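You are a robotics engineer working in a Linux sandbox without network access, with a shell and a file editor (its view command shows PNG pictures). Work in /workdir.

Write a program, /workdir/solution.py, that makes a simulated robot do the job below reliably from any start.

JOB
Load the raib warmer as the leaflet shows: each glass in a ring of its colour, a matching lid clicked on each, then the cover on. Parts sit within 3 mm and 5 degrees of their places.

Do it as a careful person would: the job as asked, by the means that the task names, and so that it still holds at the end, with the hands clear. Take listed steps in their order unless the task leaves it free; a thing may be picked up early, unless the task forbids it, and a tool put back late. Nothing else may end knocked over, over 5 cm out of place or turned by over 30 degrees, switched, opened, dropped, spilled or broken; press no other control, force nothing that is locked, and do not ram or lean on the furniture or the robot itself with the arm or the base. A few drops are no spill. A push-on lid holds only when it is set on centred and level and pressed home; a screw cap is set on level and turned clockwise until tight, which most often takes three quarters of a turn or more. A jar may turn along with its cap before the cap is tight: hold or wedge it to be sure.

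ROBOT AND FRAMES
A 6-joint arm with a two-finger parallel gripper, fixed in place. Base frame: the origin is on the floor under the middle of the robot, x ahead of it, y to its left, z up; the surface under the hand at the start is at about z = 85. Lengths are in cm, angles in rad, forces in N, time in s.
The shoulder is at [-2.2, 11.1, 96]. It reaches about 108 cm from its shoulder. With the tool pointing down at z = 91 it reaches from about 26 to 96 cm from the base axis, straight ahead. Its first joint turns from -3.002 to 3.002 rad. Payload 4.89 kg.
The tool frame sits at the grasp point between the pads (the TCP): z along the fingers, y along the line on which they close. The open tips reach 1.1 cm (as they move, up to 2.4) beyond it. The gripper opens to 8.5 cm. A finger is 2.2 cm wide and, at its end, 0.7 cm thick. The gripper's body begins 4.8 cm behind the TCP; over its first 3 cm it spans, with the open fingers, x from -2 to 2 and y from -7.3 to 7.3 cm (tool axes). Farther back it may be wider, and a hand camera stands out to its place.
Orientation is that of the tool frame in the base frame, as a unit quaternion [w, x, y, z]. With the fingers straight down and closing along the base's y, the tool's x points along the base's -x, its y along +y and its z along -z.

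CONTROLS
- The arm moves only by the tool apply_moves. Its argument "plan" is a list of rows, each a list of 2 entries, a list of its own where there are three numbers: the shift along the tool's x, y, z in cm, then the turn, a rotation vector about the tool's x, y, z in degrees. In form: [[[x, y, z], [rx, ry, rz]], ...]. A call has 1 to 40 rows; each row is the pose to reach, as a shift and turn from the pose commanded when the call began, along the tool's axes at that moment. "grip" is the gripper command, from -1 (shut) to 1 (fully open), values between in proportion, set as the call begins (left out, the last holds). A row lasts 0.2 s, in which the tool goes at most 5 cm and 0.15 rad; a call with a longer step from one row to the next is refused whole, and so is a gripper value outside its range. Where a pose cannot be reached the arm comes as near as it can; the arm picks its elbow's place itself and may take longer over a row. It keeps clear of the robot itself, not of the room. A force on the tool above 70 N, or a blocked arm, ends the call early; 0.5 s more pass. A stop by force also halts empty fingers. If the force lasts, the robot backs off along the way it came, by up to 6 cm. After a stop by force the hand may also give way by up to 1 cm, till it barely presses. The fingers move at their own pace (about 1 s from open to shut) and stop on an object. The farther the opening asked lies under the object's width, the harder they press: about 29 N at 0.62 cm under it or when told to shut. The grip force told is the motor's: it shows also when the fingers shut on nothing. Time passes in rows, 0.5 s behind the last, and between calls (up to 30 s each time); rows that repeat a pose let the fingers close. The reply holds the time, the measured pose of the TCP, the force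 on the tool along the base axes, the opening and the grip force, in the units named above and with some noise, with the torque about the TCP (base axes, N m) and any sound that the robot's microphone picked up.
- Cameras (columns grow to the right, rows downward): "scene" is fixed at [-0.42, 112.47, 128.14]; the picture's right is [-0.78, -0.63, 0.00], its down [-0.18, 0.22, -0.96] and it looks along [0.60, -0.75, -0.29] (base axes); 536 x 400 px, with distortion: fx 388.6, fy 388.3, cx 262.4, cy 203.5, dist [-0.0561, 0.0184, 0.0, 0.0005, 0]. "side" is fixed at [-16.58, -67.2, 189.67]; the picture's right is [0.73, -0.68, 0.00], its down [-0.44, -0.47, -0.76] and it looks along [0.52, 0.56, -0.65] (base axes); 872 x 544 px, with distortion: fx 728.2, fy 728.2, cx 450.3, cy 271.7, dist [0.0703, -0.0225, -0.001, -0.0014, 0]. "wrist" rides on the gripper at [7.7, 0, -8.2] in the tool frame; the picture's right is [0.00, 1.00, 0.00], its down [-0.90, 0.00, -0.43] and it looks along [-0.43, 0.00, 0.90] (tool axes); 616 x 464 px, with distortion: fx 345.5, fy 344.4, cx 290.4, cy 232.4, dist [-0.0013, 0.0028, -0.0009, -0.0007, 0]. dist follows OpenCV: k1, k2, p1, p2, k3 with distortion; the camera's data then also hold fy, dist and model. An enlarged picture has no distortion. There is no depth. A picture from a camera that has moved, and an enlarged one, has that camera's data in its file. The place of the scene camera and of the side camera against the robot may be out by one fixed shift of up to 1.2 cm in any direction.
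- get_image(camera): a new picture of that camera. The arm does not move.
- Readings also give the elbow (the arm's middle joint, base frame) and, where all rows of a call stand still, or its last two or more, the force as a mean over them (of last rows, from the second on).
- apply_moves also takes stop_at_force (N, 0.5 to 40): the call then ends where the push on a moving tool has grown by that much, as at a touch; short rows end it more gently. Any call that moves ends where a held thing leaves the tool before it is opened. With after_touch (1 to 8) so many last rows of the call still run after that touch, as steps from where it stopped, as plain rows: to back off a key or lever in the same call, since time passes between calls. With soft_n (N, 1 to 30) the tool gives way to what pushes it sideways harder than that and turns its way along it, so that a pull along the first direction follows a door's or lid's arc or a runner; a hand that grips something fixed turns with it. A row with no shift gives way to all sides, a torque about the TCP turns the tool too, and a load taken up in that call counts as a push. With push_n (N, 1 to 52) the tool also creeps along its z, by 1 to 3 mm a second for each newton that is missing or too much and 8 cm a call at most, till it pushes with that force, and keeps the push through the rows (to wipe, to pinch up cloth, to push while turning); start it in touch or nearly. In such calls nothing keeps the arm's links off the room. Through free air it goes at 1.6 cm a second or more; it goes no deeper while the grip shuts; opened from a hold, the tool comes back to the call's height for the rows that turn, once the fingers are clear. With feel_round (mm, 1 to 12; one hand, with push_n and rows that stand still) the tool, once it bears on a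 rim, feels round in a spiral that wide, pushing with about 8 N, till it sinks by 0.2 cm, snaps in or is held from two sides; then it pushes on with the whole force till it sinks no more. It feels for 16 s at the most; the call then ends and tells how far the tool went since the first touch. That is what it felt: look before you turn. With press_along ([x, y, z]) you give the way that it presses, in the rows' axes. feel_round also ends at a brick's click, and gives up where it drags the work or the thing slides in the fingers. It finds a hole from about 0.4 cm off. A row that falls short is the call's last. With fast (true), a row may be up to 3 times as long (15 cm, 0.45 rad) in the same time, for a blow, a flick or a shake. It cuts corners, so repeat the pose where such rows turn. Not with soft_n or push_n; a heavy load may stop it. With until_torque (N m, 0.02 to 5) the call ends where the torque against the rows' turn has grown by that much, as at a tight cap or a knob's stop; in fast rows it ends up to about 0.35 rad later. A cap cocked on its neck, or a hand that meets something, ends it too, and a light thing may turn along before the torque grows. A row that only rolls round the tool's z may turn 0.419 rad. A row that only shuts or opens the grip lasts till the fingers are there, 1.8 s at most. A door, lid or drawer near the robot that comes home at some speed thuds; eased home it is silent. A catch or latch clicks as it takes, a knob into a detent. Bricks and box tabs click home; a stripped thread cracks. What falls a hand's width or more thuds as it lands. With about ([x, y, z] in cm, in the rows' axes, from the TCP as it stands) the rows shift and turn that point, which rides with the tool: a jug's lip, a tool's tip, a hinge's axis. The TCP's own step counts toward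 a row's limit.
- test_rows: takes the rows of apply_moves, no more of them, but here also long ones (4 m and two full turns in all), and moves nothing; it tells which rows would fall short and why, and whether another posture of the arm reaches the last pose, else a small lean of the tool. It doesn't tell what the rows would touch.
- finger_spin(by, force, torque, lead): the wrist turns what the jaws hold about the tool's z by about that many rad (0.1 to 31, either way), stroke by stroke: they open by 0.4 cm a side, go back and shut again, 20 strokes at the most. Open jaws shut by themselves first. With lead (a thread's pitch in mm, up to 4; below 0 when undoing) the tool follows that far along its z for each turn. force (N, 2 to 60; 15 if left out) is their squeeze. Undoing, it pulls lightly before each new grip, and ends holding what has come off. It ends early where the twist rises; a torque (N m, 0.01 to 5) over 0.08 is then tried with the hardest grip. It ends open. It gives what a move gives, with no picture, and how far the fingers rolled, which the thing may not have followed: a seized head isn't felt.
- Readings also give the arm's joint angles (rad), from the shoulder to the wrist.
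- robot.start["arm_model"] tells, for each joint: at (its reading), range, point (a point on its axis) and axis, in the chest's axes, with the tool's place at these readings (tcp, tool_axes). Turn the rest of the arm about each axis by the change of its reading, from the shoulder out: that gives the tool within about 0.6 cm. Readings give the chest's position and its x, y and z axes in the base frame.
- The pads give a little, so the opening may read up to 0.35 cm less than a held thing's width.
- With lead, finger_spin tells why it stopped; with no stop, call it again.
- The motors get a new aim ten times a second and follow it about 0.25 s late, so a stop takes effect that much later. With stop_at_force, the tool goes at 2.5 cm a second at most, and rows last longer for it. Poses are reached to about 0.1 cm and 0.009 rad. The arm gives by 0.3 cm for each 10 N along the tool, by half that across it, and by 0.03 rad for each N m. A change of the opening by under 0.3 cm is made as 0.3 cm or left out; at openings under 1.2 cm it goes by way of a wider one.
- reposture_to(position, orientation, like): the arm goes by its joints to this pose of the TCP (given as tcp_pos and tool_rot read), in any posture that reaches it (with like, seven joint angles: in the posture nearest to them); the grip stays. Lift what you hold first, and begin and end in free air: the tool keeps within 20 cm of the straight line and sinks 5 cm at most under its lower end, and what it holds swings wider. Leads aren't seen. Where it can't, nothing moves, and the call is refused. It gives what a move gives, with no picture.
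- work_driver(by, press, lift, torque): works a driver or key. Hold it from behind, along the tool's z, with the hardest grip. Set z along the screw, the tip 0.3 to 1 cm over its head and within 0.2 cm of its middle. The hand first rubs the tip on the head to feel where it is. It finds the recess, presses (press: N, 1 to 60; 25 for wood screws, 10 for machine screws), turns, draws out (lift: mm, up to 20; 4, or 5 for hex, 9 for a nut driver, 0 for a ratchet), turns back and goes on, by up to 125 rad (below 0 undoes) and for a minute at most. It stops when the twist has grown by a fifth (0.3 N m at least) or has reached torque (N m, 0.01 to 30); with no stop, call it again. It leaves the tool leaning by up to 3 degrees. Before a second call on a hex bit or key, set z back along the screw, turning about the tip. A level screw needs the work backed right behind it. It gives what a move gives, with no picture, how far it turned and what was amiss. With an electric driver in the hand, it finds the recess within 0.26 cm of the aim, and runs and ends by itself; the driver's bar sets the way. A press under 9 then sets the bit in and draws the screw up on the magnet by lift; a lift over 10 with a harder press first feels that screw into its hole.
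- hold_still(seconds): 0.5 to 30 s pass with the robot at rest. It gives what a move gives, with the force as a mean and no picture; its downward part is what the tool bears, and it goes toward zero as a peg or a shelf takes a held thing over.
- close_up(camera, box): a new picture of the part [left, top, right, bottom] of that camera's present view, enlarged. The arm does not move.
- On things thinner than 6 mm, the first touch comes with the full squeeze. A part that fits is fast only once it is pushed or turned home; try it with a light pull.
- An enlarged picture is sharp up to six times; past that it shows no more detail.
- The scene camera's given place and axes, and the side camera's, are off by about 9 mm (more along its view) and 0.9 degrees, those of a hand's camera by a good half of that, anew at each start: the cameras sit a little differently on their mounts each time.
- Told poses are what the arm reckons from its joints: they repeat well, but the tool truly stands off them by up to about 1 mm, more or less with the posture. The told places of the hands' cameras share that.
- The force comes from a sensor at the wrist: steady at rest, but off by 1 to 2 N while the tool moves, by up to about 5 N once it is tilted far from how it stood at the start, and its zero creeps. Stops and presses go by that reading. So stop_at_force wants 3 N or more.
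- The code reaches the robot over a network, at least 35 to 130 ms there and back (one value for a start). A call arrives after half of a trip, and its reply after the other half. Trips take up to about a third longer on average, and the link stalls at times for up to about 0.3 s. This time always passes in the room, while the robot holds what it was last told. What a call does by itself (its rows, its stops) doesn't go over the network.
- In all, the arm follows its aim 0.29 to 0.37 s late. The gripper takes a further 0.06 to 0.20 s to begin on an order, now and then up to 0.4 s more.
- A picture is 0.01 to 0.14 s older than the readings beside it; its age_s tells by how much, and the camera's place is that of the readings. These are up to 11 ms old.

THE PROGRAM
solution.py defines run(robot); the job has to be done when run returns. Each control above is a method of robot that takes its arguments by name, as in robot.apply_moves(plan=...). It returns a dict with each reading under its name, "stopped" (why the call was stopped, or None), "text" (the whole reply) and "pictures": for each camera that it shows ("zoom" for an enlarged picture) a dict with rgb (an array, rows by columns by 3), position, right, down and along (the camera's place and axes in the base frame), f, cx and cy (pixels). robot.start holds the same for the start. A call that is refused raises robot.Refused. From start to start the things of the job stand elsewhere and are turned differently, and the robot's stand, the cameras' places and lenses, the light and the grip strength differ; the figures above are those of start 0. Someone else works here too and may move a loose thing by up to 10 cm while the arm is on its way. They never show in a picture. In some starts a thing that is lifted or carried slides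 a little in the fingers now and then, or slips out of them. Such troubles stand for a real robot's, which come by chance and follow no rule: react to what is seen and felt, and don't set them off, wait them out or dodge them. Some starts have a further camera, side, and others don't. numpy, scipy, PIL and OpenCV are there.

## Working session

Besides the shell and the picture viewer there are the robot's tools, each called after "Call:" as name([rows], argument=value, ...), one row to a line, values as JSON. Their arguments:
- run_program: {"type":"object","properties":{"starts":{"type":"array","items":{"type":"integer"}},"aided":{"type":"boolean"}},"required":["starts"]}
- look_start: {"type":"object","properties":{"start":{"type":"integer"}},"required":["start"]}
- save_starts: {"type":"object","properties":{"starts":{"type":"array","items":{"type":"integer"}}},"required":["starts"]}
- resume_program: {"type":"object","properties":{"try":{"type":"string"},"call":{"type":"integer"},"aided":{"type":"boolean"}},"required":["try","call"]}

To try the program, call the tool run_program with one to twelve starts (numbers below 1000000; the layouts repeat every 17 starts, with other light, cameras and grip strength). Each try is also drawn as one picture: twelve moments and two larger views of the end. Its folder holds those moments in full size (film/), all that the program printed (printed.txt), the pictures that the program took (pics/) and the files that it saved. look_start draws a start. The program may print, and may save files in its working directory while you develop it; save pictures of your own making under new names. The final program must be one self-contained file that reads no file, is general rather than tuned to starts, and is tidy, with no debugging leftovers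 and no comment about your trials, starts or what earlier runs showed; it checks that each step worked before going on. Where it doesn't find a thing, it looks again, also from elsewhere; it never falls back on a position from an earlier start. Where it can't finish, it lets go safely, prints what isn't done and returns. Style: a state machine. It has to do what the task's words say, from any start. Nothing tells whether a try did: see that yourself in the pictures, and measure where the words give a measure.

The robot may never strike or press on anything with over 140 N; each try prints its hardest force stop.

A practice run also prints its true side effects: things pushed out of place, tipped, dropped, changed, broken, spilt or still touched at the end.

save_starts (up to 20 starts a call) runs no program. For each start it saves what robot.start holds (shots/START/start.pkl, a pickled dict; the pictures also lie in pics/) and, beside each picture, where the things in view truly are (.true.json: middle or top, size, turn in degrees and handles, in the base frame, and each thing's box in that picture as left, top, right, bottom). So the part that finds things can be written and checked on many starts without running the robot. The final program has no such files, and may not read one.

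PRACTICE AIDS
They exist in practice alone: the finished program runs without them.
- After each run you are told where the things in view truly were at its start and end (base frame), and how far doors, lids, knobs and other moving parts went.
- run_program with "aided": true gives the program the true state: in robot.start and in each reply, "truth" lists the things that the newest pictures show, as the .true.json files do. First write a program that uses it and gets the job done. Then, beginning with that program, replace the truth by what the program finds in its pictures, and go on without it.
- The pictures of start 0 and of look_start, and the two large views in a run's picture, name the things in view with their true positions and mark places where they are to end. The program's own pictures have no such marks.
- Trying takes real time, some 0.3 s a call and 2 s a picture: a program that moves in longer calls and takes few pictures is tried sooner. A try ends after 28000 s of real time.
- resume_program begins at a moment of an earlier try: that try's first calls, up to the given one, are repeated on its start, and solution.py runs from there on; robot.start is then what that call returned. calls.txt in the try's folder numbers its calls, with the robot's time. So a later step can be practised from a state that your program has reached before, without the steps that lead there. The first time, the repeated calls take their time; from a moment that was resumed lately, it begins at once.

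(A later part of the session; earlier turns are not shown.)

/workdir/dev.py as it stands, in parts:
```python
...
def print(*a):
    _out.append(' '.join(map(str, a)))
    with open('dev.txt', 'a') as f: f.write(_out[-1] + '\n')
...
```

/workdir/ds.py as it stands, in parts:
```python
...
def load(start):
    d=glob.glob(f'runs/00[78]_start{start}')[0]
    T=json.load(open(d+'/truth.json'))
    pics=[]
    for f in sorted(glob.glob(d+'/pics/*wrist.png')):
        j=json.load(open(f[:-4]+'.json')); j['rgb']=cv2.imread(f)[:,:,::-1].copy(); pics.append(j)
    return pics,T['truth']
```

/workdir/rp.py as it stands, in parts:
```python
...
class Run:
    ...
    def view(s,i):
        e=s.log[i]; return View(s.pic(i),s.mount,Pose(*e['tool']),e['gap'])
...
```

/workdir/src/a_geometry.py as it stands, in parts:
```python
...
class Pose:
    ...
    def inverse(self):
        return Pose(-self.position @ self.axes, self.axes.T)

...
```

```bash
cd /workdir && cat src/f_plan.py src/g_job.py
```

```text
# ---------------------------------------------------------------- where the hand fits

GRIP_WIDTH = {'glass': 4.6, 'lid': 5.0, 'cover': 3.4}
HOVER = 7.5


def hand_points(gap):
    """Points on the fingers, and on the rest of the hand."""
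    boxes = hand_boxes(gap)
    return (np.vstack([box_points(box, 0.8) for box in boxes[:6]]),
            np.vstack([box_points(box, 1.8) for box in boxes[6:]]))


def solids(thing):
    """The thing as cylinders: foot, axis, radius and height."""
    radius, height = SIZE[thing.kind]
    sizes = [(radius, DOME_HEIGHT), (KNOB_RADIUS, height)] if thing.kind == 'cover' else [(radius, height)]
    return [[*thing.pose.position, *thing.pose.axis, *size] for size in sizes]


def rim_points(thing):
    """Points round the foot and the top of a thing."""
    return thing.pose.apply(np.array([at_height(radius * heading(angle), z) for *_, radius, height in solids(thing)
                                      for z in (0, height) for angle in np.arange(16) * np.pi / 8]))


def gap_to(points, cylinders):
    """The least distance from the points to the cylinders; below zero inside one."""
    offsets = points[:, None] - cylinders[:, :3]
    along = np.einsum('pcx,cx->pc', offsets, cylinders[:, 3:6])
    out = np.sqrt(np.abs(np.einsum('pcx,pcx->pc', offsets, offsets) - along ** 2)) - cylinders[:, 6]
    over = np.abs(along - cylinders[:, 7] / 2) - cylinders[:, 7] / 2
    return np.where((out > 0) & (over > 0), np.hypot(out, over), np.maximum(out, over)).min()


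def grasps(thing):
    """Tool poses that take the thing across its axis, each with the angle between the tool and that axis."""
    axis = thing.pose.axis
    level = unit(np.cross(UP, axis)) if thing.tilt > 0.03 else unit(np.cross(axis, [1.0, 0.0, 0.0]))
    base = Pose(thing.pose.position, np.column_stack([np.cross(level, axis), level, axis]))
    tip = tip_reach(GRIP_WIDTH[thing.kind])
    widest = 130 if thing.kind == 'glass' and thing.tilt > 0.7 else 40
    for pitch in np.radians(np.arange(-widest, widest + 1, 5)):
        axes = turn([0, pitch, 0]) @ DOWN
        if thing.kind == 'lid':
            position = -axes @ [np.clip(-1.2 * pitch, -0.6, 0.6), 0, tip - 0.55]
            position[2] = 0.2 + tip * np.cos(pitch) + 1.1 * abs(np.sin(pitch))
        else:
            height = 4.25 - 0.4 * abs(pitch) if thing.kind == 'glass' else 9.3 + 0.5 * abs(pitch)
            position = UP * height - axes[:, 2] * (tip - 1.2)
        for spin in np.radians(np.arange(0, 360, 10)):
            tool = base @ Pose(np.zeros(3), turn(UP * spin)) @ Pose(position, axes)
            if abs(tool.axes[2, 1]) < 0.2 and angle_between(tool.axis, -UP) < 0.97:
                yield tool, abs(pitch)


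class Planner:
    """Chooses among tool poses the one that is in reach and keeps the hand and the arm clearest."""

    def __init__(self, arm, ground, things, gap):
        self.arm, self.ground = arm, ground
        self.cylinders = np.array([solid for thing in things for solid in solids(thing)])
        self.fingers, self.body = hand_points(gap)

    def over_ground(self, points):
        height = points[:, 2] - self.ground.counter
        return np.minimum(height, np.maximum(self.ground.off_board(points), height - BOARD_THICKNESS)).min()

    def shortfall(self, tool):
        """By how much the hand and the arm come nearer to something than they should."""
        fingers, body, links = tool.apply(self.fingers), tool.apply(self.body), self.arm.links(tool)
        room = [gap_to(fingers, self.cylinders) - 0.5, self.over_ground(fingers) - 0.2,
                gap_to(body, self.cylinders) - 1.0, self.over_ground(body) - 1.0,
                gap_to(links, self.cylinders) - 5.5, self.over_ground(links) - 5.5]
        return -sum(min(gap, 0) for gap in room)

    def overhang(self, tool):
        """How far the hand reaches out behind the board or past its ends, where other things stand."""
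        points = self.ground.board.local(tool.apply(np.vstack([self.fingers, self.body])))
        work = self.ground.board.local(tool.position)
        beyond = np.maximum(np.abs(points[:, 0]) - max(self.ground.board_half[0], abs(work[0]) + 2),
                            points[:, 1] - max(self.ground.board_half[1], work[1] + 2))
        return max((beyond - 0.3 * points[:, 2]).max(), 0)

    def best(self, options):
        """Of pairs of tool pose and cost, the best pose and its shortfall."""
        least, choice = np.inf, (None, np.inf)
        for tool, cost in sorted(options, key=lambda option: option[1]):
            if cost >= least:
                break
            if self.arm.reaches(tool) and self.arm.reaches(tool.shifted(UP * 4)):
                shortfall = self.shortfall(tool)
                cost += 4 * shortfall + 0.4 * self.overhang(tool) + 0.1 * abs(self.arm.posture(tool)[5])
                if cost < least:
                    least, choice = cost, (tool, shortfall)
        return choice


# ---------------------------------------------------------------- the job

# The leaflet's order: white, pink, green, first the glasses and then the lids.
STEPS = [(kind, ring) for kind in ('glass', 'lid') for ring in (6, 1, 3, 5, 0, 2, 4)] + [('cover', 6)]
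SEEN = 0.5
MOST_TROUBLES = 8


def step_name(step):
    kind, ring = step
    return kind if kind == 'cover' else f'{ring_colour(ring)} {kind}'


class Job:
    """The state machine. Each state is a method that returns the next one."""

    def __init__(self, robot):
        self.robot, self.arm = robot, Arm(robot)
        self.mount = np.zeros(6)
        self.warmer = self.ground = None
        self.loose = []
        self.done = []
        self.thing = None
        self.hold = None
        self.goal = None
        self.troubles = self.surveys = self.moves = 0

    def run(self):
        state = self.find_warmer
        while state:
            try:
                state = state()
            except (Trouble, self.robot.Refused) as trouble:
                print(f'{step_name(self.step)}: {trouble}')
                self.troubles += 1
                state = self.recover if self.troubles < MOST_TROUBLES else self.give_up
        for step in STEPS[len(self.done):]:
            print(f'Not done: the {step_name(step)} is not in its place.')

    # What is known

    @property
    def step(self):
        return STEPS[min(len(self.done), len(STEPS) - 1)]

    @property
    def safe_level(self):
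        counter = self.ground.counter if self.ground else ROUGH_COUNTER
        return counter + BOARD_THICKNESS + SIZE['cover'][1] + 1.7 + WARMER_FLOOR * (len(self.done) == len(STEPS))

    def seated(self, step):
        """The part of a step as it is to sit."""
        kind, ring = step
        foot = self.warmer.pose.apply(ring_centre(ring) + UP * LID_SEAT * (kind == 'lid'))
        return Thing(kind, Pose(foot, np.eye(3)), '' if kind == 'cover' else ring_colour(ring))

    def held(self):
        return replace(self.thing, pose=self.arm.pose @ self.hold)

    def holding(self):
        return self.hold is not None and abs(self.arm.gap - GRIP_WIDTH[self.thing.kind]) < 0.5

    def planner(self):
        return Planner(self.arm, self.ground, [self.warmer, *map(self.seated, self.done), *self.loose],
                       GRIP_WIDTH[self.thing.kind] + 1.2)

    def effort(self, tool):
        """A small cost for leaning the tool and for turning it from how it stands."""
        return angle_between(tool.axis, -UP) + 0.1 * np.linalg.norm(tool.axes - self.arm.pose.axes)

    # Moving and looking

    def shape(self):
        """Points of the hand and of what it holds, in the tool frame."""
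        points = [box_points(box, 99) for box in hand_boxes(self.arm.gap)]
        return np.vstack(points + ([rim_points(replace(self.thing, pose=self.hold))] if self.hold else []))

    def travel(self, goal):
        self.arm.travel(self.arm.drawn_in(goal), self.safe_level, self.shape())

    def raised(self, tool):
        """The tool pose at the height at which it passes over everything."""
        return tool.shifted(UP * (self.safe_level - tool.apply(self.shape())[:, 2].min()))

    def look(self):
        picture = self.robot.get_image(camera='wrist')['pictures']['wrist']
        return View(picture, self.mount, self.arm.pose, self.arm.gap)

    def look_at(self, target, distance, roll=0.0, lean=0.0):
        """A view with the target above the fingers. The tool leans outward as far as its reach asks."""
        outward = bearing(target - self.arm.shoulder)
        for more in np.arange(0, 0.9, 0.1):
            axes = turn(-(lean + more) * heading(outward + np.pi / 2)) @ turn(UP * (outward + roll)) @ DOWN
            tool = Pose(target - axes @ (CAMERA + distance * unit(np.array([-0.23, 0.0, 1.0]))), axes)
            tool = max(tool, self.raised(tool), key=lambda pose: pose.position[2])
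            if self.arm.reaches(tool):
                break
        self.travel(tool)
        view = self.look()
        if self.hold:
            view.hide(rim_points(self.held()))
        return view

    def track_warmer(self, views):
        """Brings the warmer's place up to date. False if it is not about where it was."""
        views = [view.without(map(self.seated, self.done)) for view in views]
        warmer = best_fit(self.warmer, views, freedoms(SIDEWAYS * 0.5, [UP * 0.03]), freedoms(SIDEWAYS * 0.5))
        if warmer.support > 0.45:
            self.warmer = warmer
        return warmer.support > 0.45

    def measure_hold(self, view):
        """Corrects how the part sits in the fingers, where it can only slide and tip between the pads."""
        x, y, z = self.arm.pose.axes.T
        thing = best_fit(self.held(), [view], freedoms([x * 0.3, y * 0.03, z * 0.3], [y * 0.08]),
                         freedoms([x * 0.5, z * 0.6], [y * 0.2]))
        if thing.support > SEEN:
            self.hold = self.arm.pose.inverse() @ thing.pose
        if thing.kind != 'cover':
            view.hide(rim_points(self.held()))

    def placings(self, pose):
        """The tool poses that put the held part at this pose, turned any way about the upright."""
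        for spin in np.radians(np.arange(0, 360, 5)):
            tool = Pose(pose.position, turn(UP * spin) @ pose.axes) @ self.hold.inverse()
            yield tool, self.effort(tool)

    def levelled(self, foot):
        """The tool pose, turned as little as may be, that has the held part upright with its foot there."""
        axis = self.held().pose.axis
        axes = turn(unit(np.cross(axis, UP)) * angle_between(axis, UP)) @ self.arm.pose.axes
        return Pose(foot - axes @ self.hold.position, axes)

    def let_go(self):
        self.arm.set_gap(GRIP_WIDTH[self.thing.kind] + 1.1)
        self.hold = None
        self.arm.move(self.arm.drawn_in(self.raised(self.arm.pose)))
        self.arm.set_gap(FULL_GAP)

    # The states

    def find_warmer(self):
        counter = self.ground.counter if self.ground else ROUGH_COUNTER
        places = [self.arm.shoulder + reach * heading(angle) for reach in (66, 46)
                  for angle in np.radians([15, 45, -15, 75, -45, -75])]
        for place in ([self.warmer.pose.position] if self.warmer else []) + places:
            view = self.look_at(at_height(place, counter), 44)
            warmer = spot_warmer(view, counter)
            if warmer and not self.ground:
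                self.warmer = warmer
                return self.calibrate
            if warmer:
                turns = (warmer.pose @ Pose(np.zeros(3), turn(UP * third * 2 * np.pi / 3)) for third in range(3))
                self.warmer.pose = min(turns, key=lambda pose: np.linalg.norm(pose.axes - self.warmer.pose.axes))
                if self.track_warmer([self.look_at(self.warmer.top, 30)]):
                    return self.aim if self.hold else self.survey
        raise Trouble('the warmer was not found')

    def calibrate(self):
        views = [self.look_at(self.warmer.top, *pose)
                 for pose in ((26, -1.5, 0.3), (25, -0.6, -0.15), (32, 0.0, 0.35), (25, 0.6, -0.15), (26, 1.5, 0.3))]
        sightings = [(view, spot_warmer(view, ROUGH_COUNTER)) for view in views]
        sightings = [(view, warmer) for view, warmer in sightings if warmer]
        if len(sightings) < 4:
            raise Trouble('the warmer does not show from all sides')
        mount, self.warmer = calibrate(*zip(*sightings))
        if not self.warmer.support > 0.6:
            raise Trouble('the views of the warmer do not agree')
        self.mount = mount
        self.ground = Ground(self.warmer, counter_colour(views))
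        for view, _ in sightings:
            self.ground.add(view)
        self.ground.fit_board()
        return self.survey

    def survey(self):
        """Looks along the board, each time from other places, and lists what is still to be loaded."""
        ground, views = self.ground, []
        half = max(ground.board_half[0], 45) + 6
        sides = ((-7, 9), (14, -18), (2, 20), (-24, 4))[self.surveys % 4]
        roll = (0.0, 0.5, -0.5)[self.surveys % 3]
        self.surveys += 1
        middle = ground.board.position if self.surveys > 1 else at_height(self.warmer.pose.position, ground.counter)
        middle = middle - ground.board.local(middle)[1] * ground.board.axes[:, 1]
        for index, along in enumerate(np.linspace(-half, half, 10)):
            target = middle + ground.board.axes @ [along, sides[index % 2], 0]
            square = bearing(ground.board.axes[:, 1]) - bearing(target - self.arm.shoulder)
            views.append(self.look_at(target, 40, square + roll))
            ground.add(views[-1])
        ground.fit_board()
        found = find_things(views, ground, lambda place: ground.off_board(place) < 28)
        wanted = [step_name(step) for step in STEPS[len(self.done):]]
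        self.loose = []
        for thing in found:
            in_place = any(np.linalg.norm(thing.middle - self.seated(step).middle) < 2 for step in self.done)
            if thing.name in wanted and thing.support > SEEN and not in_place:
                wanted.remove(thing.name)
                self.loose.append(thing)
        if not self.track_warmer(nearest_views(views, self.warmer.top, 3)):
            return self.find_warmer
        return self.survey if wanted and self.surveys == 1 else self.approach

    def approach(self):
        """Brings the open hand over the step's part, and makes sure of its place."""
        choices = [thing for thing in self.loose if thing.name == step_name(self.step)]
        if not choices:
            raise Trouble('it was not found')
        if self.thing not in choices:
            self.thing = min(choices, key=lambda thing: thing.tilt - thing.support)
        self.travel(self.choose_grasp().shifted(UP * HOVER))
        view = self.look()
        seen = refine(self.thing, [view] + self.thing.views[:3], self.ground)
        if not edge_support(view, seen.kind, seen.pose) > SEEN or paint_of(seen, [view], self.ground.white)[0] != seen.colour:
            raise Trouble('it is not where it was')
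        self.thing.pose = seen.pose
        return self.grip

    def choose_grasp(self):
        lying = self.thing.kind == 'glass' and self.thing.tilt > 0.7
        tool, shortfall = self.planner().best(
            (tool, self.effort(tool) + (2.5 * (pitch > 0.9) if lying else 1.5 * pitch)) for tool, pitch in grasps(self.thing))
        if shortfall > 1.5:
            raise Trouble('the hand has no room to take it')
        return tool

    def grip(self):
        arm, thing, tool = self.arm, self.thing, self.choose_grasp()
        if np.linalg.norm(tool.axes - arm.pose.axes) > 0.3:
            self.travel(tool.shifted(UP * HOVER))
        arm.set_gap(GRIP_WIDTH[thing.kind] + 1.3)
        arm.move(arm.drawn_in(tool.shifted(UP * (HOVER - 1))))
        if arm.feel_down(tool, 4, 0.6):
            if arm.pose.position[2] > tool.position[2] + 0.5:
                raise Trouble('the fingers met something on the way down')
            arm.rise(0.25)
        arm.set_gap(0)
        hold = arm.pose.inverse() @ thing.pose
        self.hold = hold.shifted(-hold.apply(UP * SIZE[thing.kind][1] / 2) * [0, 1, 0])
        if not self.holding():
            raise Trouble(f'the fingers closed to {arm.gap} cm')
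        self.loose.remove(thing)
        arm.rise(4)
        return self.aim

    def aim(self):
        """Carries the part to beside its place, and measures both in one picture."""
        kind, ring = self.step
        tool, shortfall = self.planner().best(self.placings(self.seated(self.step).pose))
        if shortfall > 0.6 or angle_between(self.hold.axis, -UP) > (0.75 if kind == 'lid' else 0.45):
            return self.park
        self.travel(self.raised(tool).shifted(-4 * unit(at_height(tool.axes[:, 0], 0))))
        if not self.holding():
            raise Trouble('it has left the fingers')
        view = self.look()
        self.measure_hold(view)
        glass = best_fit(self.seated(('glass', ring)), [view], freedoms([*SIDEWAYS * 0.3, UP * 0.03]),
                         freedoms(SIDEWAYS * 0.25)) if kind == 'lid' else None
        if not self.track_warmer([view]):
            return self.find_warmer
        if glass and not glass.support > SEEN:
            raise Trouble('its glass does not show')
        self.goal = self.seated(self.step).pose.position
        if glass:
            self.goal = at_height(glass.top, self.goal[2])
        return self.set_in

    def set_in(self):
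        """Lowers the part until it bears, and checks by the depth that it went in."""
        arm, kind = self.arm, self.step[0]
        tool = self.levelled(self.goal)
        arm.move(self.raised(tool))
        depth = {'glass': 1.3, 'lid': 0.7, 'cover': 0.8}[kind]
        if not arm.feel_down(tool.shifted(-UP * 0.7), 6, depth + 1.0):
            raise Trouble('it met nothing where it should bear')
        if not self.holding():
            raise Trouble('it has left the fingers')
        if self.held().pose.position[2] > self.goal[2] + 0.6 * depth:
            raise Trouble('it bears on the rim')
        if kind == 'lid':
            return self.press_held
        self.let_go()
        return self.check

    def press_held(self):
        """Presses the lid home while the fingers hold it level."""
        clicked = self.arm.heard('snap', 'click')
        if not clicked and angle_between(self.arm.pose.axis, -UP) < 0.2:
            self.arm.feel_down(self.arm.pose.shifted(-UP * 1.5), 22, 1.5)
            clicked = self.arm.heard('snap', 'click')
            self.arm.move(self.levelled(self.goal + UP * 0.1))
        self.let_go()
        return self.check if clicked else self.press_top

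    def press_top(self):
        """Presses the lid home with the shut fingertips."""
        arm, lid = self.arm, self.inspect()
        arm.set_gap(0)
        tips = Pose(at_height(lid.top, self.seated(self.step).top[2]) + UP * tip_reach(0), DOWN)
        poses = (Pose(tips.position, turn(UP * spin) @ DOWN) for spin in np.radians(np.arange(0, 360, 10)))
        tool = min(filter(arm.reaches, poses), key=self.effort)
        self.travel(tool.shifted(UP * 1.2))
        arm.feel_down(tool.shifted(-UP * 2.0), 32, 2.4)
        clicked = arm.heard('snap', 'click')
        arm.move(self.raised(tool))
        arm.set_gap(FULL_GAP)
        if not clicked:
            raise Trouble('it did not click')
        return self.check

    def inspect(self):
        """The step's part, as seen in its place."""
        seat = self.seated(self.step)
        outward = bearing(seat.top - self.arm.shoulder)
        roll = (bearing(-self.arm.pose.axes[:, 0]) - outward + np.pi) % (2 * np.pi) - np.pi
        view = self.look_at(seat.top, 20, np.clip(roll, -2.4, 2.4))
        tilts = SIDEWAYS * (0.1 if seat.kind == 'lid' else 0.02)
        seen = best_fit(seat, [view], freedoms([*SIDEWAYS * 0.5, UP * 0.3], tilts), freedoms(SIDEWAYS * 0.3))
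        off = seen.top - seat.top
        if not (seen.support > SEEN and np.hypot(off[0], off[1]) < 0.45 and abs(off[2]) < 0.5 and seen.tilt < 0.12):
            raise Trouble('it does not sit in its place')
        return seen

    def check(self):
        self.inspect()
        self.done.append(self.step)
        self.troubles = self.moves = 0
        return self.approach if len(self.done) < len(STEPS) else self.withdraw

    def free_spots(self):
        """Bare places on the counter in front of the board, the roomiest first."""
        ground, spots = self.ground, []
        for along in np.arange(-45, 46, 7.5):
            spot = ground.board.apply(np.array([along, -ground.board_half[1] - 13, 0]))
            near = np.linalg.norm(ground.places - spot, axis=2) < 6
            room = min([flat_distance(spot, thing.middle) - SIZE[thing.kind][0] for thing in [self.warmer, *self.loose]])
            if ground.bare[near].sum() > 0.8 * ground.seen[near].sum() and 42 < flat_distance(spot, self.arm.shoulder) < 80:
                spots.append((min(room, 14) - 0.05 * flat_distance(spot, self.arm.pose.position), spot))
        return [spot for _, spot in sorted(spots, key=lambda pair: -pair[0])]

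    def park(self):
        """Sets the part down on a free spot, to take it anew: upright, or else lying with its mouth to the robot."""
        self.moves += 1
        if self.moves > 5:
            raise Trouble('it cannot be taken so that it fits its place')
        planner, upright = self.planner(), angle_between(self.hold.axis, -UP) < 1.0
        for spot in self.free_spots():
            if upright:
                options = self.placings(Pose(spot, np.eye(3)))
            else:
                across = unit(np.cross(self.hold.axis, [0.0, 1.0, 0.0]))
                over = self.hold.axes.T @ across * -np.sign(across[2])
                axes = np.column_stack([np.cross(over, UP), over, UP]).T[[2, 0, 1]]
                middle = spot + UP * SIZE['glass'][0]
                lying = Pose(middle - axes[:, 2] * 3, axes)
                options = [(tool, cost + angle_between((tool @ self.hold).axis, at_height(self.arm.shoulder - spot, 0)))
                           for tool, cost in self.placings(lying)]
            tool, shortfall = planner.best(options)
            if shortfall < 0.3:
                break
        else:
            raise Trouble('there is no room to set it down')
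        self.travel(tool.shifted(UP * HOVER))
        self.measure_hold(self.look())
        if upright:
            tool = self.levelled(spot)
            self.arm.move(tool.shifted(UP * 4))
        if not self.arm.feel_down(tool.shifted(-UP * 1.0), 4, 1.8) or not self.holding():
            raise Trouble('it was not set down')
        self.thing = replace(self.held(), views=[])
        self.loose.append(self.thing)
        self.let_go()
        return self.approach

    def recover(self):
        """Gets clear, and looks at everything anew."""
        if not self.holding():
            self.hold = None
            self.arm.set_gap(max(self.arm.gap, 6.0))
        if self.raised(self.arm.pose).position[2] > self.arm.pose.position[2]:
            self.arm.follow([self.arm.drawn_in(self.raised(self.arm.pose))])
        if self.hold:
            return self.aim if self.troubles % 2 else self.park
        self.arm.set_gap(FULL_GAP)
        return self.survey if self.ground else self.find_warmer

    def give_up(self):
        """Puts down what the hand holds, and gets clear."""
        try:
            if self.holding():
                self.moves = 0
                self.park()
            self.withdraw()
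        except (Trouble, self.robot.Refused) as trouble:
            print(f'Could not get clear: {trouble}')

    def withdraw(self):
        self.arm.move(self.arm.drawn_in(self.raised(self.arm.pose).shifted(UP * 10)))


def run(robot):
    Job(robot).run()
```

```bash
cd /workdir && cat dev.py rp.py t12.py
```

```text
# ======== development wrapper
import pickle, time, traceback
np.set_printoptions(precision=2, suppress=True, linewidth=200)
STOP_AFTER = None
import builtins
_out = []
def print(*a):
    _out.append(' '.join(map(str, a)))
    with open('dev.txt', 'a') as f: f.write(_out[-1] + '\n')
class Proxy:
    def __init__(s, robot):
        s.r = robot; s.start = robot.start; s.Refused = robot.Refused; s.truth = []; s.log = []; s.n = 0; s.state = ''; s.job = None
    def __getattr__(s, name):
        f = getattr(s.r, name)
        def call(**kw):
            o = f(**kw); s.n += 1
            if name in ('get_image', 'close_up'):
                s.truth = o.get('truth', []); j = s.job
                s.log.append(dict(state=s.state, n=s.n, kind=name, tool=(j.arm.pose.position, j.arm.pose.axes), gap=j.arm.gap, truth=s.truth, step=j.step, done=len(j.done),
                                  hold=None if j.hold is None else (j.hold.position, j.hold.axes), mount=j.mount,
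                                  thing=None if j.thing is None else (j.thing.kind, j.thing.colour, j.thing.pose.position, j.thing.pose.axes),
                                  warmer=None if j.warmer is None else (j.warmer.pose.position, j.warmer.pose.axes)))
            elif name == 'apply_moves':
                ex = [l[:70] for l in o['text'].split('\n') if not l.startswith(('clock','tcp_pos','tool_rot','force','ft_t','finger_gap','gripper_f','joint','elbow','chest','mean force'))]
                if ex or 'stop_at_force' in kw or 'push_n' in kw: print('   ~', s.n, np.array(o['tcp_pos']), 'F', o['force'], 'gap', o['finger_gap'], [e.replace('the force on the tool changed by as much as was asked; the commanded','force')[:60] if 'force on the tool changed' not in e else e[:18] for e in ex])
            return o
        return call
def tname(t): return t['name'].replace('raib ', '').replace('warmer cover', 'cover')
def err(px, thing):
    c = [t for t in px.truth if tname(t) == thing.name]
    if not c: return 'no truth'
    t = min(c, key=lambda t: np.linalg.norm(thing.middle - t['centre']))
    return 'err %s tilt %.0f/%s' % (thing.middle - t['centre'], np.degrees(thing.tilt), t['tilt'])
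class DevJob(Job):
    def track_warmer(s, views):
        p = s.warmer.pose.position; ok = Job.track_warmer(s, views)
        print('   warmer', ok, 's%.2f' % s.warmer.support, 'moved', s.warmer.pose.position - p, err(s.robot, s.warmer)); return ok
    def measure_hold(s, view):
        h = s.held(); Job.measure_hold(s, view); k = s.held()
        print('   hold s%.2f' % edge_support(View(*s._last), k.kind, k.pose), 'change', s.arm.pose.axes.T @ (k.middle - h.middle), '%.1f' % np.degrees(angle_between(h.pose.axis, k.pose.axis)), err(s.robot, k))
    def look(s):
        picture = s.robot.get_image(camera='wrist')['pictures']['wrist']; s._last = (picture, s.mount, s.arm.pose, s.arm.gap)
        return View(*s._last)
    def inspect(s):
        t = Job.inspect(s); print('   inspect s%.2f' % t.support, 'off', t.top - s.seated(s.step).top, err(s.robot, t)); return t
def wrap(name):
    def f(s):
        s.robot.state = name; t0 = time.process_time(); n0 = s.robot.n
        if STOP_AFTER and STOP_AFTER(s, name): return None
        try: nxt = getattr(Job, name)(s)
        except Trouble as e:
            print('TROUBLE in', name, 'call', s.robot.n, e); raise
        info = ''
        if name == 'calibrate': info = '%s %s s%.2f %s' % (s.mount[:3], np.degrees(s.mount[3:]), s.warmer.support, err(s.robot, s.warmer))
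        if name == 'survey': info = ''.join('\n      %s s%.2f %s tilt %.0f' % (t.name, t.support, t.middle, np.degrees(t.tilt)) for t in s.loose)
        if name == 'approach': info = '%s %s s%.2f %s' % (s.thing.name, s.thing.middle, edge_support(View(*s._last), s.thing.kind, s.thing.pose), err(s.robot, s.thing))
        if name == 'grip': info = 'gap %s lean %.0f pitch %.0f roll %.0f' % (s.arm.gap, np.degrees(angle_between(s.arm.pose.axis, -UP)), np.degrees(angle_between(s.hold.axis, -UP)), np.degrees(s.arm.posture(s.arm.pose)[5]))
        if name == 'aim' and nxt == s.set_in:
            info = 'goal %s' % s.goal
            if s.step[0] == 'lid': info += ' glass ' + err(s.robot, replace(s.seated(('glass', s.step[1])), pose=Pose(s.goal - UP * LID_SEAT, np.eye(3))))
        print('%s [%d] %.1fs %s' % (name, n0, time.process_time() - t0, info))
        return nxt
    return f
for _n in [n for n in ('find_warmer calibrate survey approach grip aim set_in press_held press_top check park recover give_up withdraw review relocate study pull_test').split() if hasattr(Job, n)]: setattr(DevJob, _n, wrap(_n))
def run(robot):
    px = Proxy(robot); job = DevJob(px); px.job = job
    try: job.run()
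    except Exception: traceback.print_exc(); print(traceback.format_exc())
    print('END done', len(job.done), 'calls', px.n, 'clock', job.arm.reply.get('clock'))
    builtins.print(_out[-1], 'troubles', sum(l.startswith('TROUBLE') for l in _out))
    pickle.dump(px.log, open('log.pkl', 'wb'))
"""offline replay helpers"""
import glob,json,pickle,time,sys,warnings
warnings.simplefilter('ignore')
for f in sorted(glob.glob('/workdir/src/[a-g]_*.py')): exec(compile(open(f).read(),f,'exec'))
np.set_printoptions(precision=2,suppress=True,linewidth=200)
def tname(t): return t['name'].replace('raib ','').replace('warmer cover','cover')
class Run:
    def __init__(s,pat):
        s.d=sorted(glob.glob(f'/workdir/runs/{pat}*'))[0]; s.log=pickle.load(open(s.d+'/log.pkl','rb'))
        s.files=[f for f in sorted(glob.glob(s.d+'/pics/*.png')) if not f.split('/')[-1].startswith('000_')]
        s.files=s.files[len(s.files)-len(s.log):]
        s.mount=s.log[-1]['mount']
    def pic(s,i):
        j=json.load(open(s.files[i][:-4]+'.json')); j['rgb']=cv2.imread(s.files[i])[:,:,::-1].copy(); return j
    def view(s,i):
        e=s.log[i]; return View(s.pic(i),s.mount,Pose(*e['tool']),e['gap'])
    def idx(s,state): return [i for i,e in enumerate(s.log) if e['state']==state]
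    def thing(s,i):
        k,c,p,a=s.log[i]['thing']; return Thing(k,Pose(p,a),c)
    def ground(s):
        cal=[s.view(i) for i in s.idx('calibrate')]; sv=s.idx('survey')[:10]
        g=Ground(Thing('warmer',Pose(*s.log[sv[0]]['warmer'])),counter_colour(cal))
        for v in cal+[s.view(i) for i in sv]: g.add(v)
        g.fit_board(); return g
def draw(view,things,S=1,box=None,label=''):
    im=np.uint8(np.clip(view.whole-8,0,255))[:,:,::-1].copy(); im[np.isnan(view.image[...,0])]//=2
    x0,y0=(0,0) if box is None else box[:2]; w,h=(im.shape[1],im.shape[0]) if box is None else box[2:]
    im=cv2.warpAffine(im,np.float32([[S,0,-x0*S],[0,S,-y0*S]]),(int(w*S),int(h*S)),flags=cv2.INTER_CUBIC)
    for t in things:
        pts,g,o,st=match_edges(view,t.kind,t.pose,0.05); tol=np.maximum(1.0,0.07*np.linalg.norm(g,axis=1))
        for q,ok in zip(view.project(pts),(np.abs(o)<tol)&(st>0.055)):
            cv2.circle(im,tuple(int(v) for v in np.round((q-[x0,y0])*S)),1,(255,0,0) if ok else (0,0,255),-1)
    cv2.putText(im,label,(3,14),0,.45,(0,255,255),1)
    return im
def zoomed(view,thing,size=300,label=''):
    p=view.project(rim_points(thing)); c=(p.min(0)+p.max(0))/2; h=np.ptp(p,axis=0).max()*.62
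    im=draw(view,[thing],size/(2*h),[c[0]-h,c[1]-h,2*h,2*h],label+' %.2f'%edge_support(view,thing.kind,thing.pose)); return cv2.resize(im,(size,size))
def sheet(ims,n,name='/workdir/pics/a.png'):
    ims=list(ims)
    while len(ims)%n: ims.append(ims[0]*0)
    cv2.imwrite(name,np.vstack([np.hstack(ims[k:k+n]) for k in range(0,len(ims),n)]))
from rp import *
r=Run('009'); g=r.ground(); A=r.idx('approach'); ims=[]
for i in A:
    v=r.view(i); t=refine(r.thing(i),[v],g); ims.append(zoomed(v,t)); print(t.middle,[(x['centre']) for x in r.log[i]['truth'] if 'white raib' in x['name']],paint_of(t,[v],g.white))
    print((v.tool.inverse()@v.told).position)
V=[r.view(i) for i in r.idx('survey')[:10]]
F=find_things(V,g,lambda p:g.off_board(p)<28)
for t in F:
    if t.support>.5 and t.kind!='lid' or t.colour=='white': ims.append(zoomed(t.views[0],t,label=t.name))
sheet(ims[:12],6)
```

View /workdir/pics/a.png

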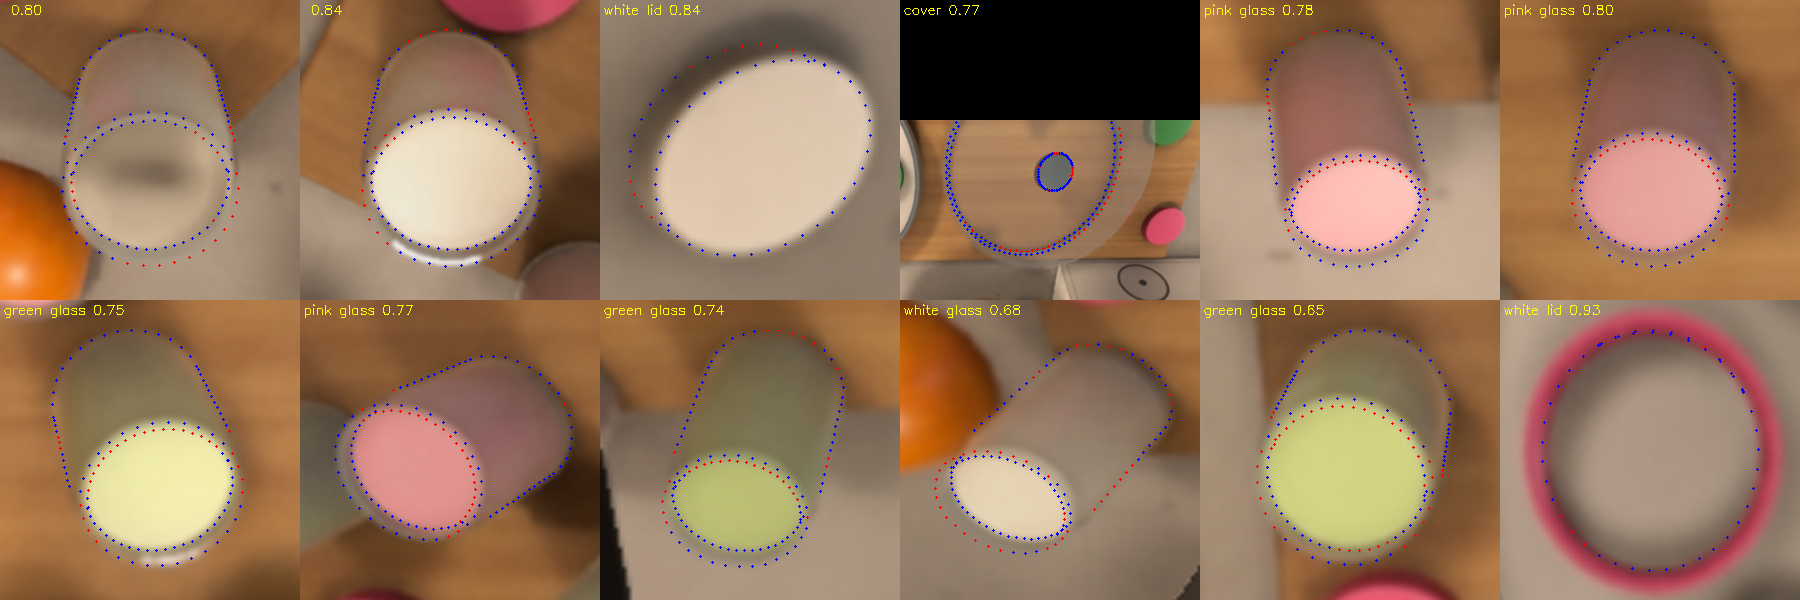

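```bash
cd /workdir && cat ds.py && cat t11.py && cat runs/009_start100/dev.txt 2>/dev/null | head -60; ls runs; ls runs/009_start100 runs/009_start100/pics | head -50
```

```text
import json, glob, cv2, numpy as np, os
def load(start):
    d=glob.glob(f'runs/00[78]_start{start}')[0]
    T=json.load(open(d+'/truth.json'))
    pics=[]
    for f in sorted(glob.glob(d+'/pics/*wrist.png')):
        j=json.load(open(f[:-4]+'.json')); j['rgb']=cv2.imread(f)[:,:,::-1].copy(); pics.append(j)
    return pics,T['truth']
from t9 import *
for f in ('e_arm','f_plan'): exec(open(f'src/{f}.py').read())
import glob
class R: pass
r=R(); r.start=pickle.load(open('shots/3/start.pkl','rb')); arm=Arm(r)
print(arm.shoulder, arm.posture(arm.pose), r.start['joint angles'], arm.links(arm.pose)[0], r.start['elbow'])
q=Pose(np.array([70,20,90.]),turn([.3,-.4,.1])@turn([0,0,1.])@DOWN); b=arm.pose_of(arm.posture(q)); print(b.position,np.abs(b.axes-q.axes).max())
for s in map(int,sys.argv[1:]):
    p,T=load(s); m,wp,wa=CAL[s]; W=Thing('warmer',Pose(wp,wa))
    V=[mkview(x,m) for x in p]; g=Ground(W,counter_colour(V[-3:]))
    for v in V: g.add(v)
    g.fit_board()
    found=find_things(V,g,lambda p:g.off_board(p)<20 and flat_distance(p,wp)>11)
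    off=wp-np.r_[[t for t in T if t['name']=='raib warmer'][0]['centre'][:2],86.2]
    print(s,*evaluate(found,T,off),sep='\n    ')
    pickle.dump(([(f.kind,f.pose.position,f.pose.axes,f.colour,f.support) for f in found],g.board.position,g.board.axes,g.board_half,g.counter),open(f'pics/found{s}.pkl','wb'))
002_start10
004_start10
005_start10
006_start10
007_start100
007_start101
007_start102
007_start103
007_start104
007_start105
007_start106
007_start107
007_start108
008_start109
008_start110
008_start111
008_start112
008_start113
008_start114
008_start115
008_start116
009_start100
runs/009_start100:
calls.txt
film
film.png
log.pkl
pics
printed.txt
solution.py

runs/009_start100/pics:
000_scene.json
000_scene.png
000_side.json
000_side.png
000_wrist.json
000_wrist.png
002_wrist.json
002_wrist.png
005_wrist.json
005_wrist.png
007_wrist.json
007_wrist.png
010_wrist.json
010_wrist.png
012_wrist.json
012_wrist.png
015_wrist.json
015_wrist.png
019_wrist.json
019_wrist.png
021_wrist.json
021_wrist.png
024_wrist.json
024_wrist.png
026_wrist.json
026_wrist.png
029_wrist.json
029_wrist.png
031_wrist.json
031_wrist.png
034_wrist.json
034_wrist.png
036_wrist.json
036_wrist.png
039_wrist.json
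039_wrist.png
041_wrist.json
041_wrist.png
044_wrist.json
044_wrist.png
```

```bash
cd /workdir && cat runs/009_start100/pics/044_wrist.json | head -c 900; echo; sed -n 1,8p runs/009_start100/calls.txt | cut -c1-220; cat > t13.py <<'E'
from rp import *
r=Run('009')
for i in range(len(r.log)):
    v=r.view(i); p=v.tool.inverse()@v.told
    print(r.log[i]['state'],p.position, np.degrees(Rotation.from_matrix(p.axes).as_rotvec()))
s=pickle.load(open('shots/3/start.pkl','rb')); print({k:v for k,v in s['pictures']['wrist'].items() if k!='rgb'}, s['tcp_pos'], s['tool_rot'])
E
python3 t13.py | awk 'NR%3==1 || /position/'
```

```text
{"position": [73.51, -37.69, 107.07], "right": [0.761, 0.6487, -0.001], "down": [0.5846, -0.6851, 0.4348], "along": [0.2814, -0.3315, -0.9005], "f": 345.5, "cx": 290.4, "cy": 232.4, "fy": 344.4, "dist": [-0.0013, 0.0028, -0.0009, -0.0007, 0], "model": "radial", "age_s": 0.048}
1 2.7 s apply_moves
2 2.7 s get_image
3 7.4 s apply_moves
4 7.5 s get_image
5 11.4 s apply_moves
6 11.4 s get_image
7 15.1 s apply_moves
8 15.1 s get_image
find_warmer [ 7.59  0.   -8.12] [-20.11 -19.94  88.34]
calibrate [ 7.6   0.   -8.09] [-20.13 -19.93  88.43]
survey [ 7.57 -0.01 -8.14] [-19.95 -19.92  88.32]
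survey [ 7.6   0.   -8.16] [-20.03 -19.97  88.34]
survey [ 7.6   0.   -8.14] [-20.   -19.82  88.29]
survey [ 7.57  0.02 -8.13] [-19.96 -19.92  88.35]
survey [ 7.6  -0.01 -8.13] [-20.02 -19.82  88.38]
survey [ 7.55 -0.02 -8.13] [-19.95 -19.94  88.42]
survey [ 7.57 -0.04 -8.16] [-19.99 -19.82  88.32]
approach [ 7.58 -0.06 -8.12] [-20.12 -20.01  88.38]
{'position': array([ 33.4 , -33.03, 127.09]), 'right': array([-0.,  1.,  0.]), 'down': array([0.9 , 0.  , 0.43]), 'along': array([ 0.43,  0.  , -0.9 ]), 'f': 345.5, 'cx': 290.4, 'cy': 232.4, 'fy': 344.4, 'dist': array([-0.,  0., -0., -0.,  0.]), 'model': 'radial', 'age_s': 0.042} [41.15, -32.98, 118.93] [0.0, 0.0, 1.0, 0.0]
```

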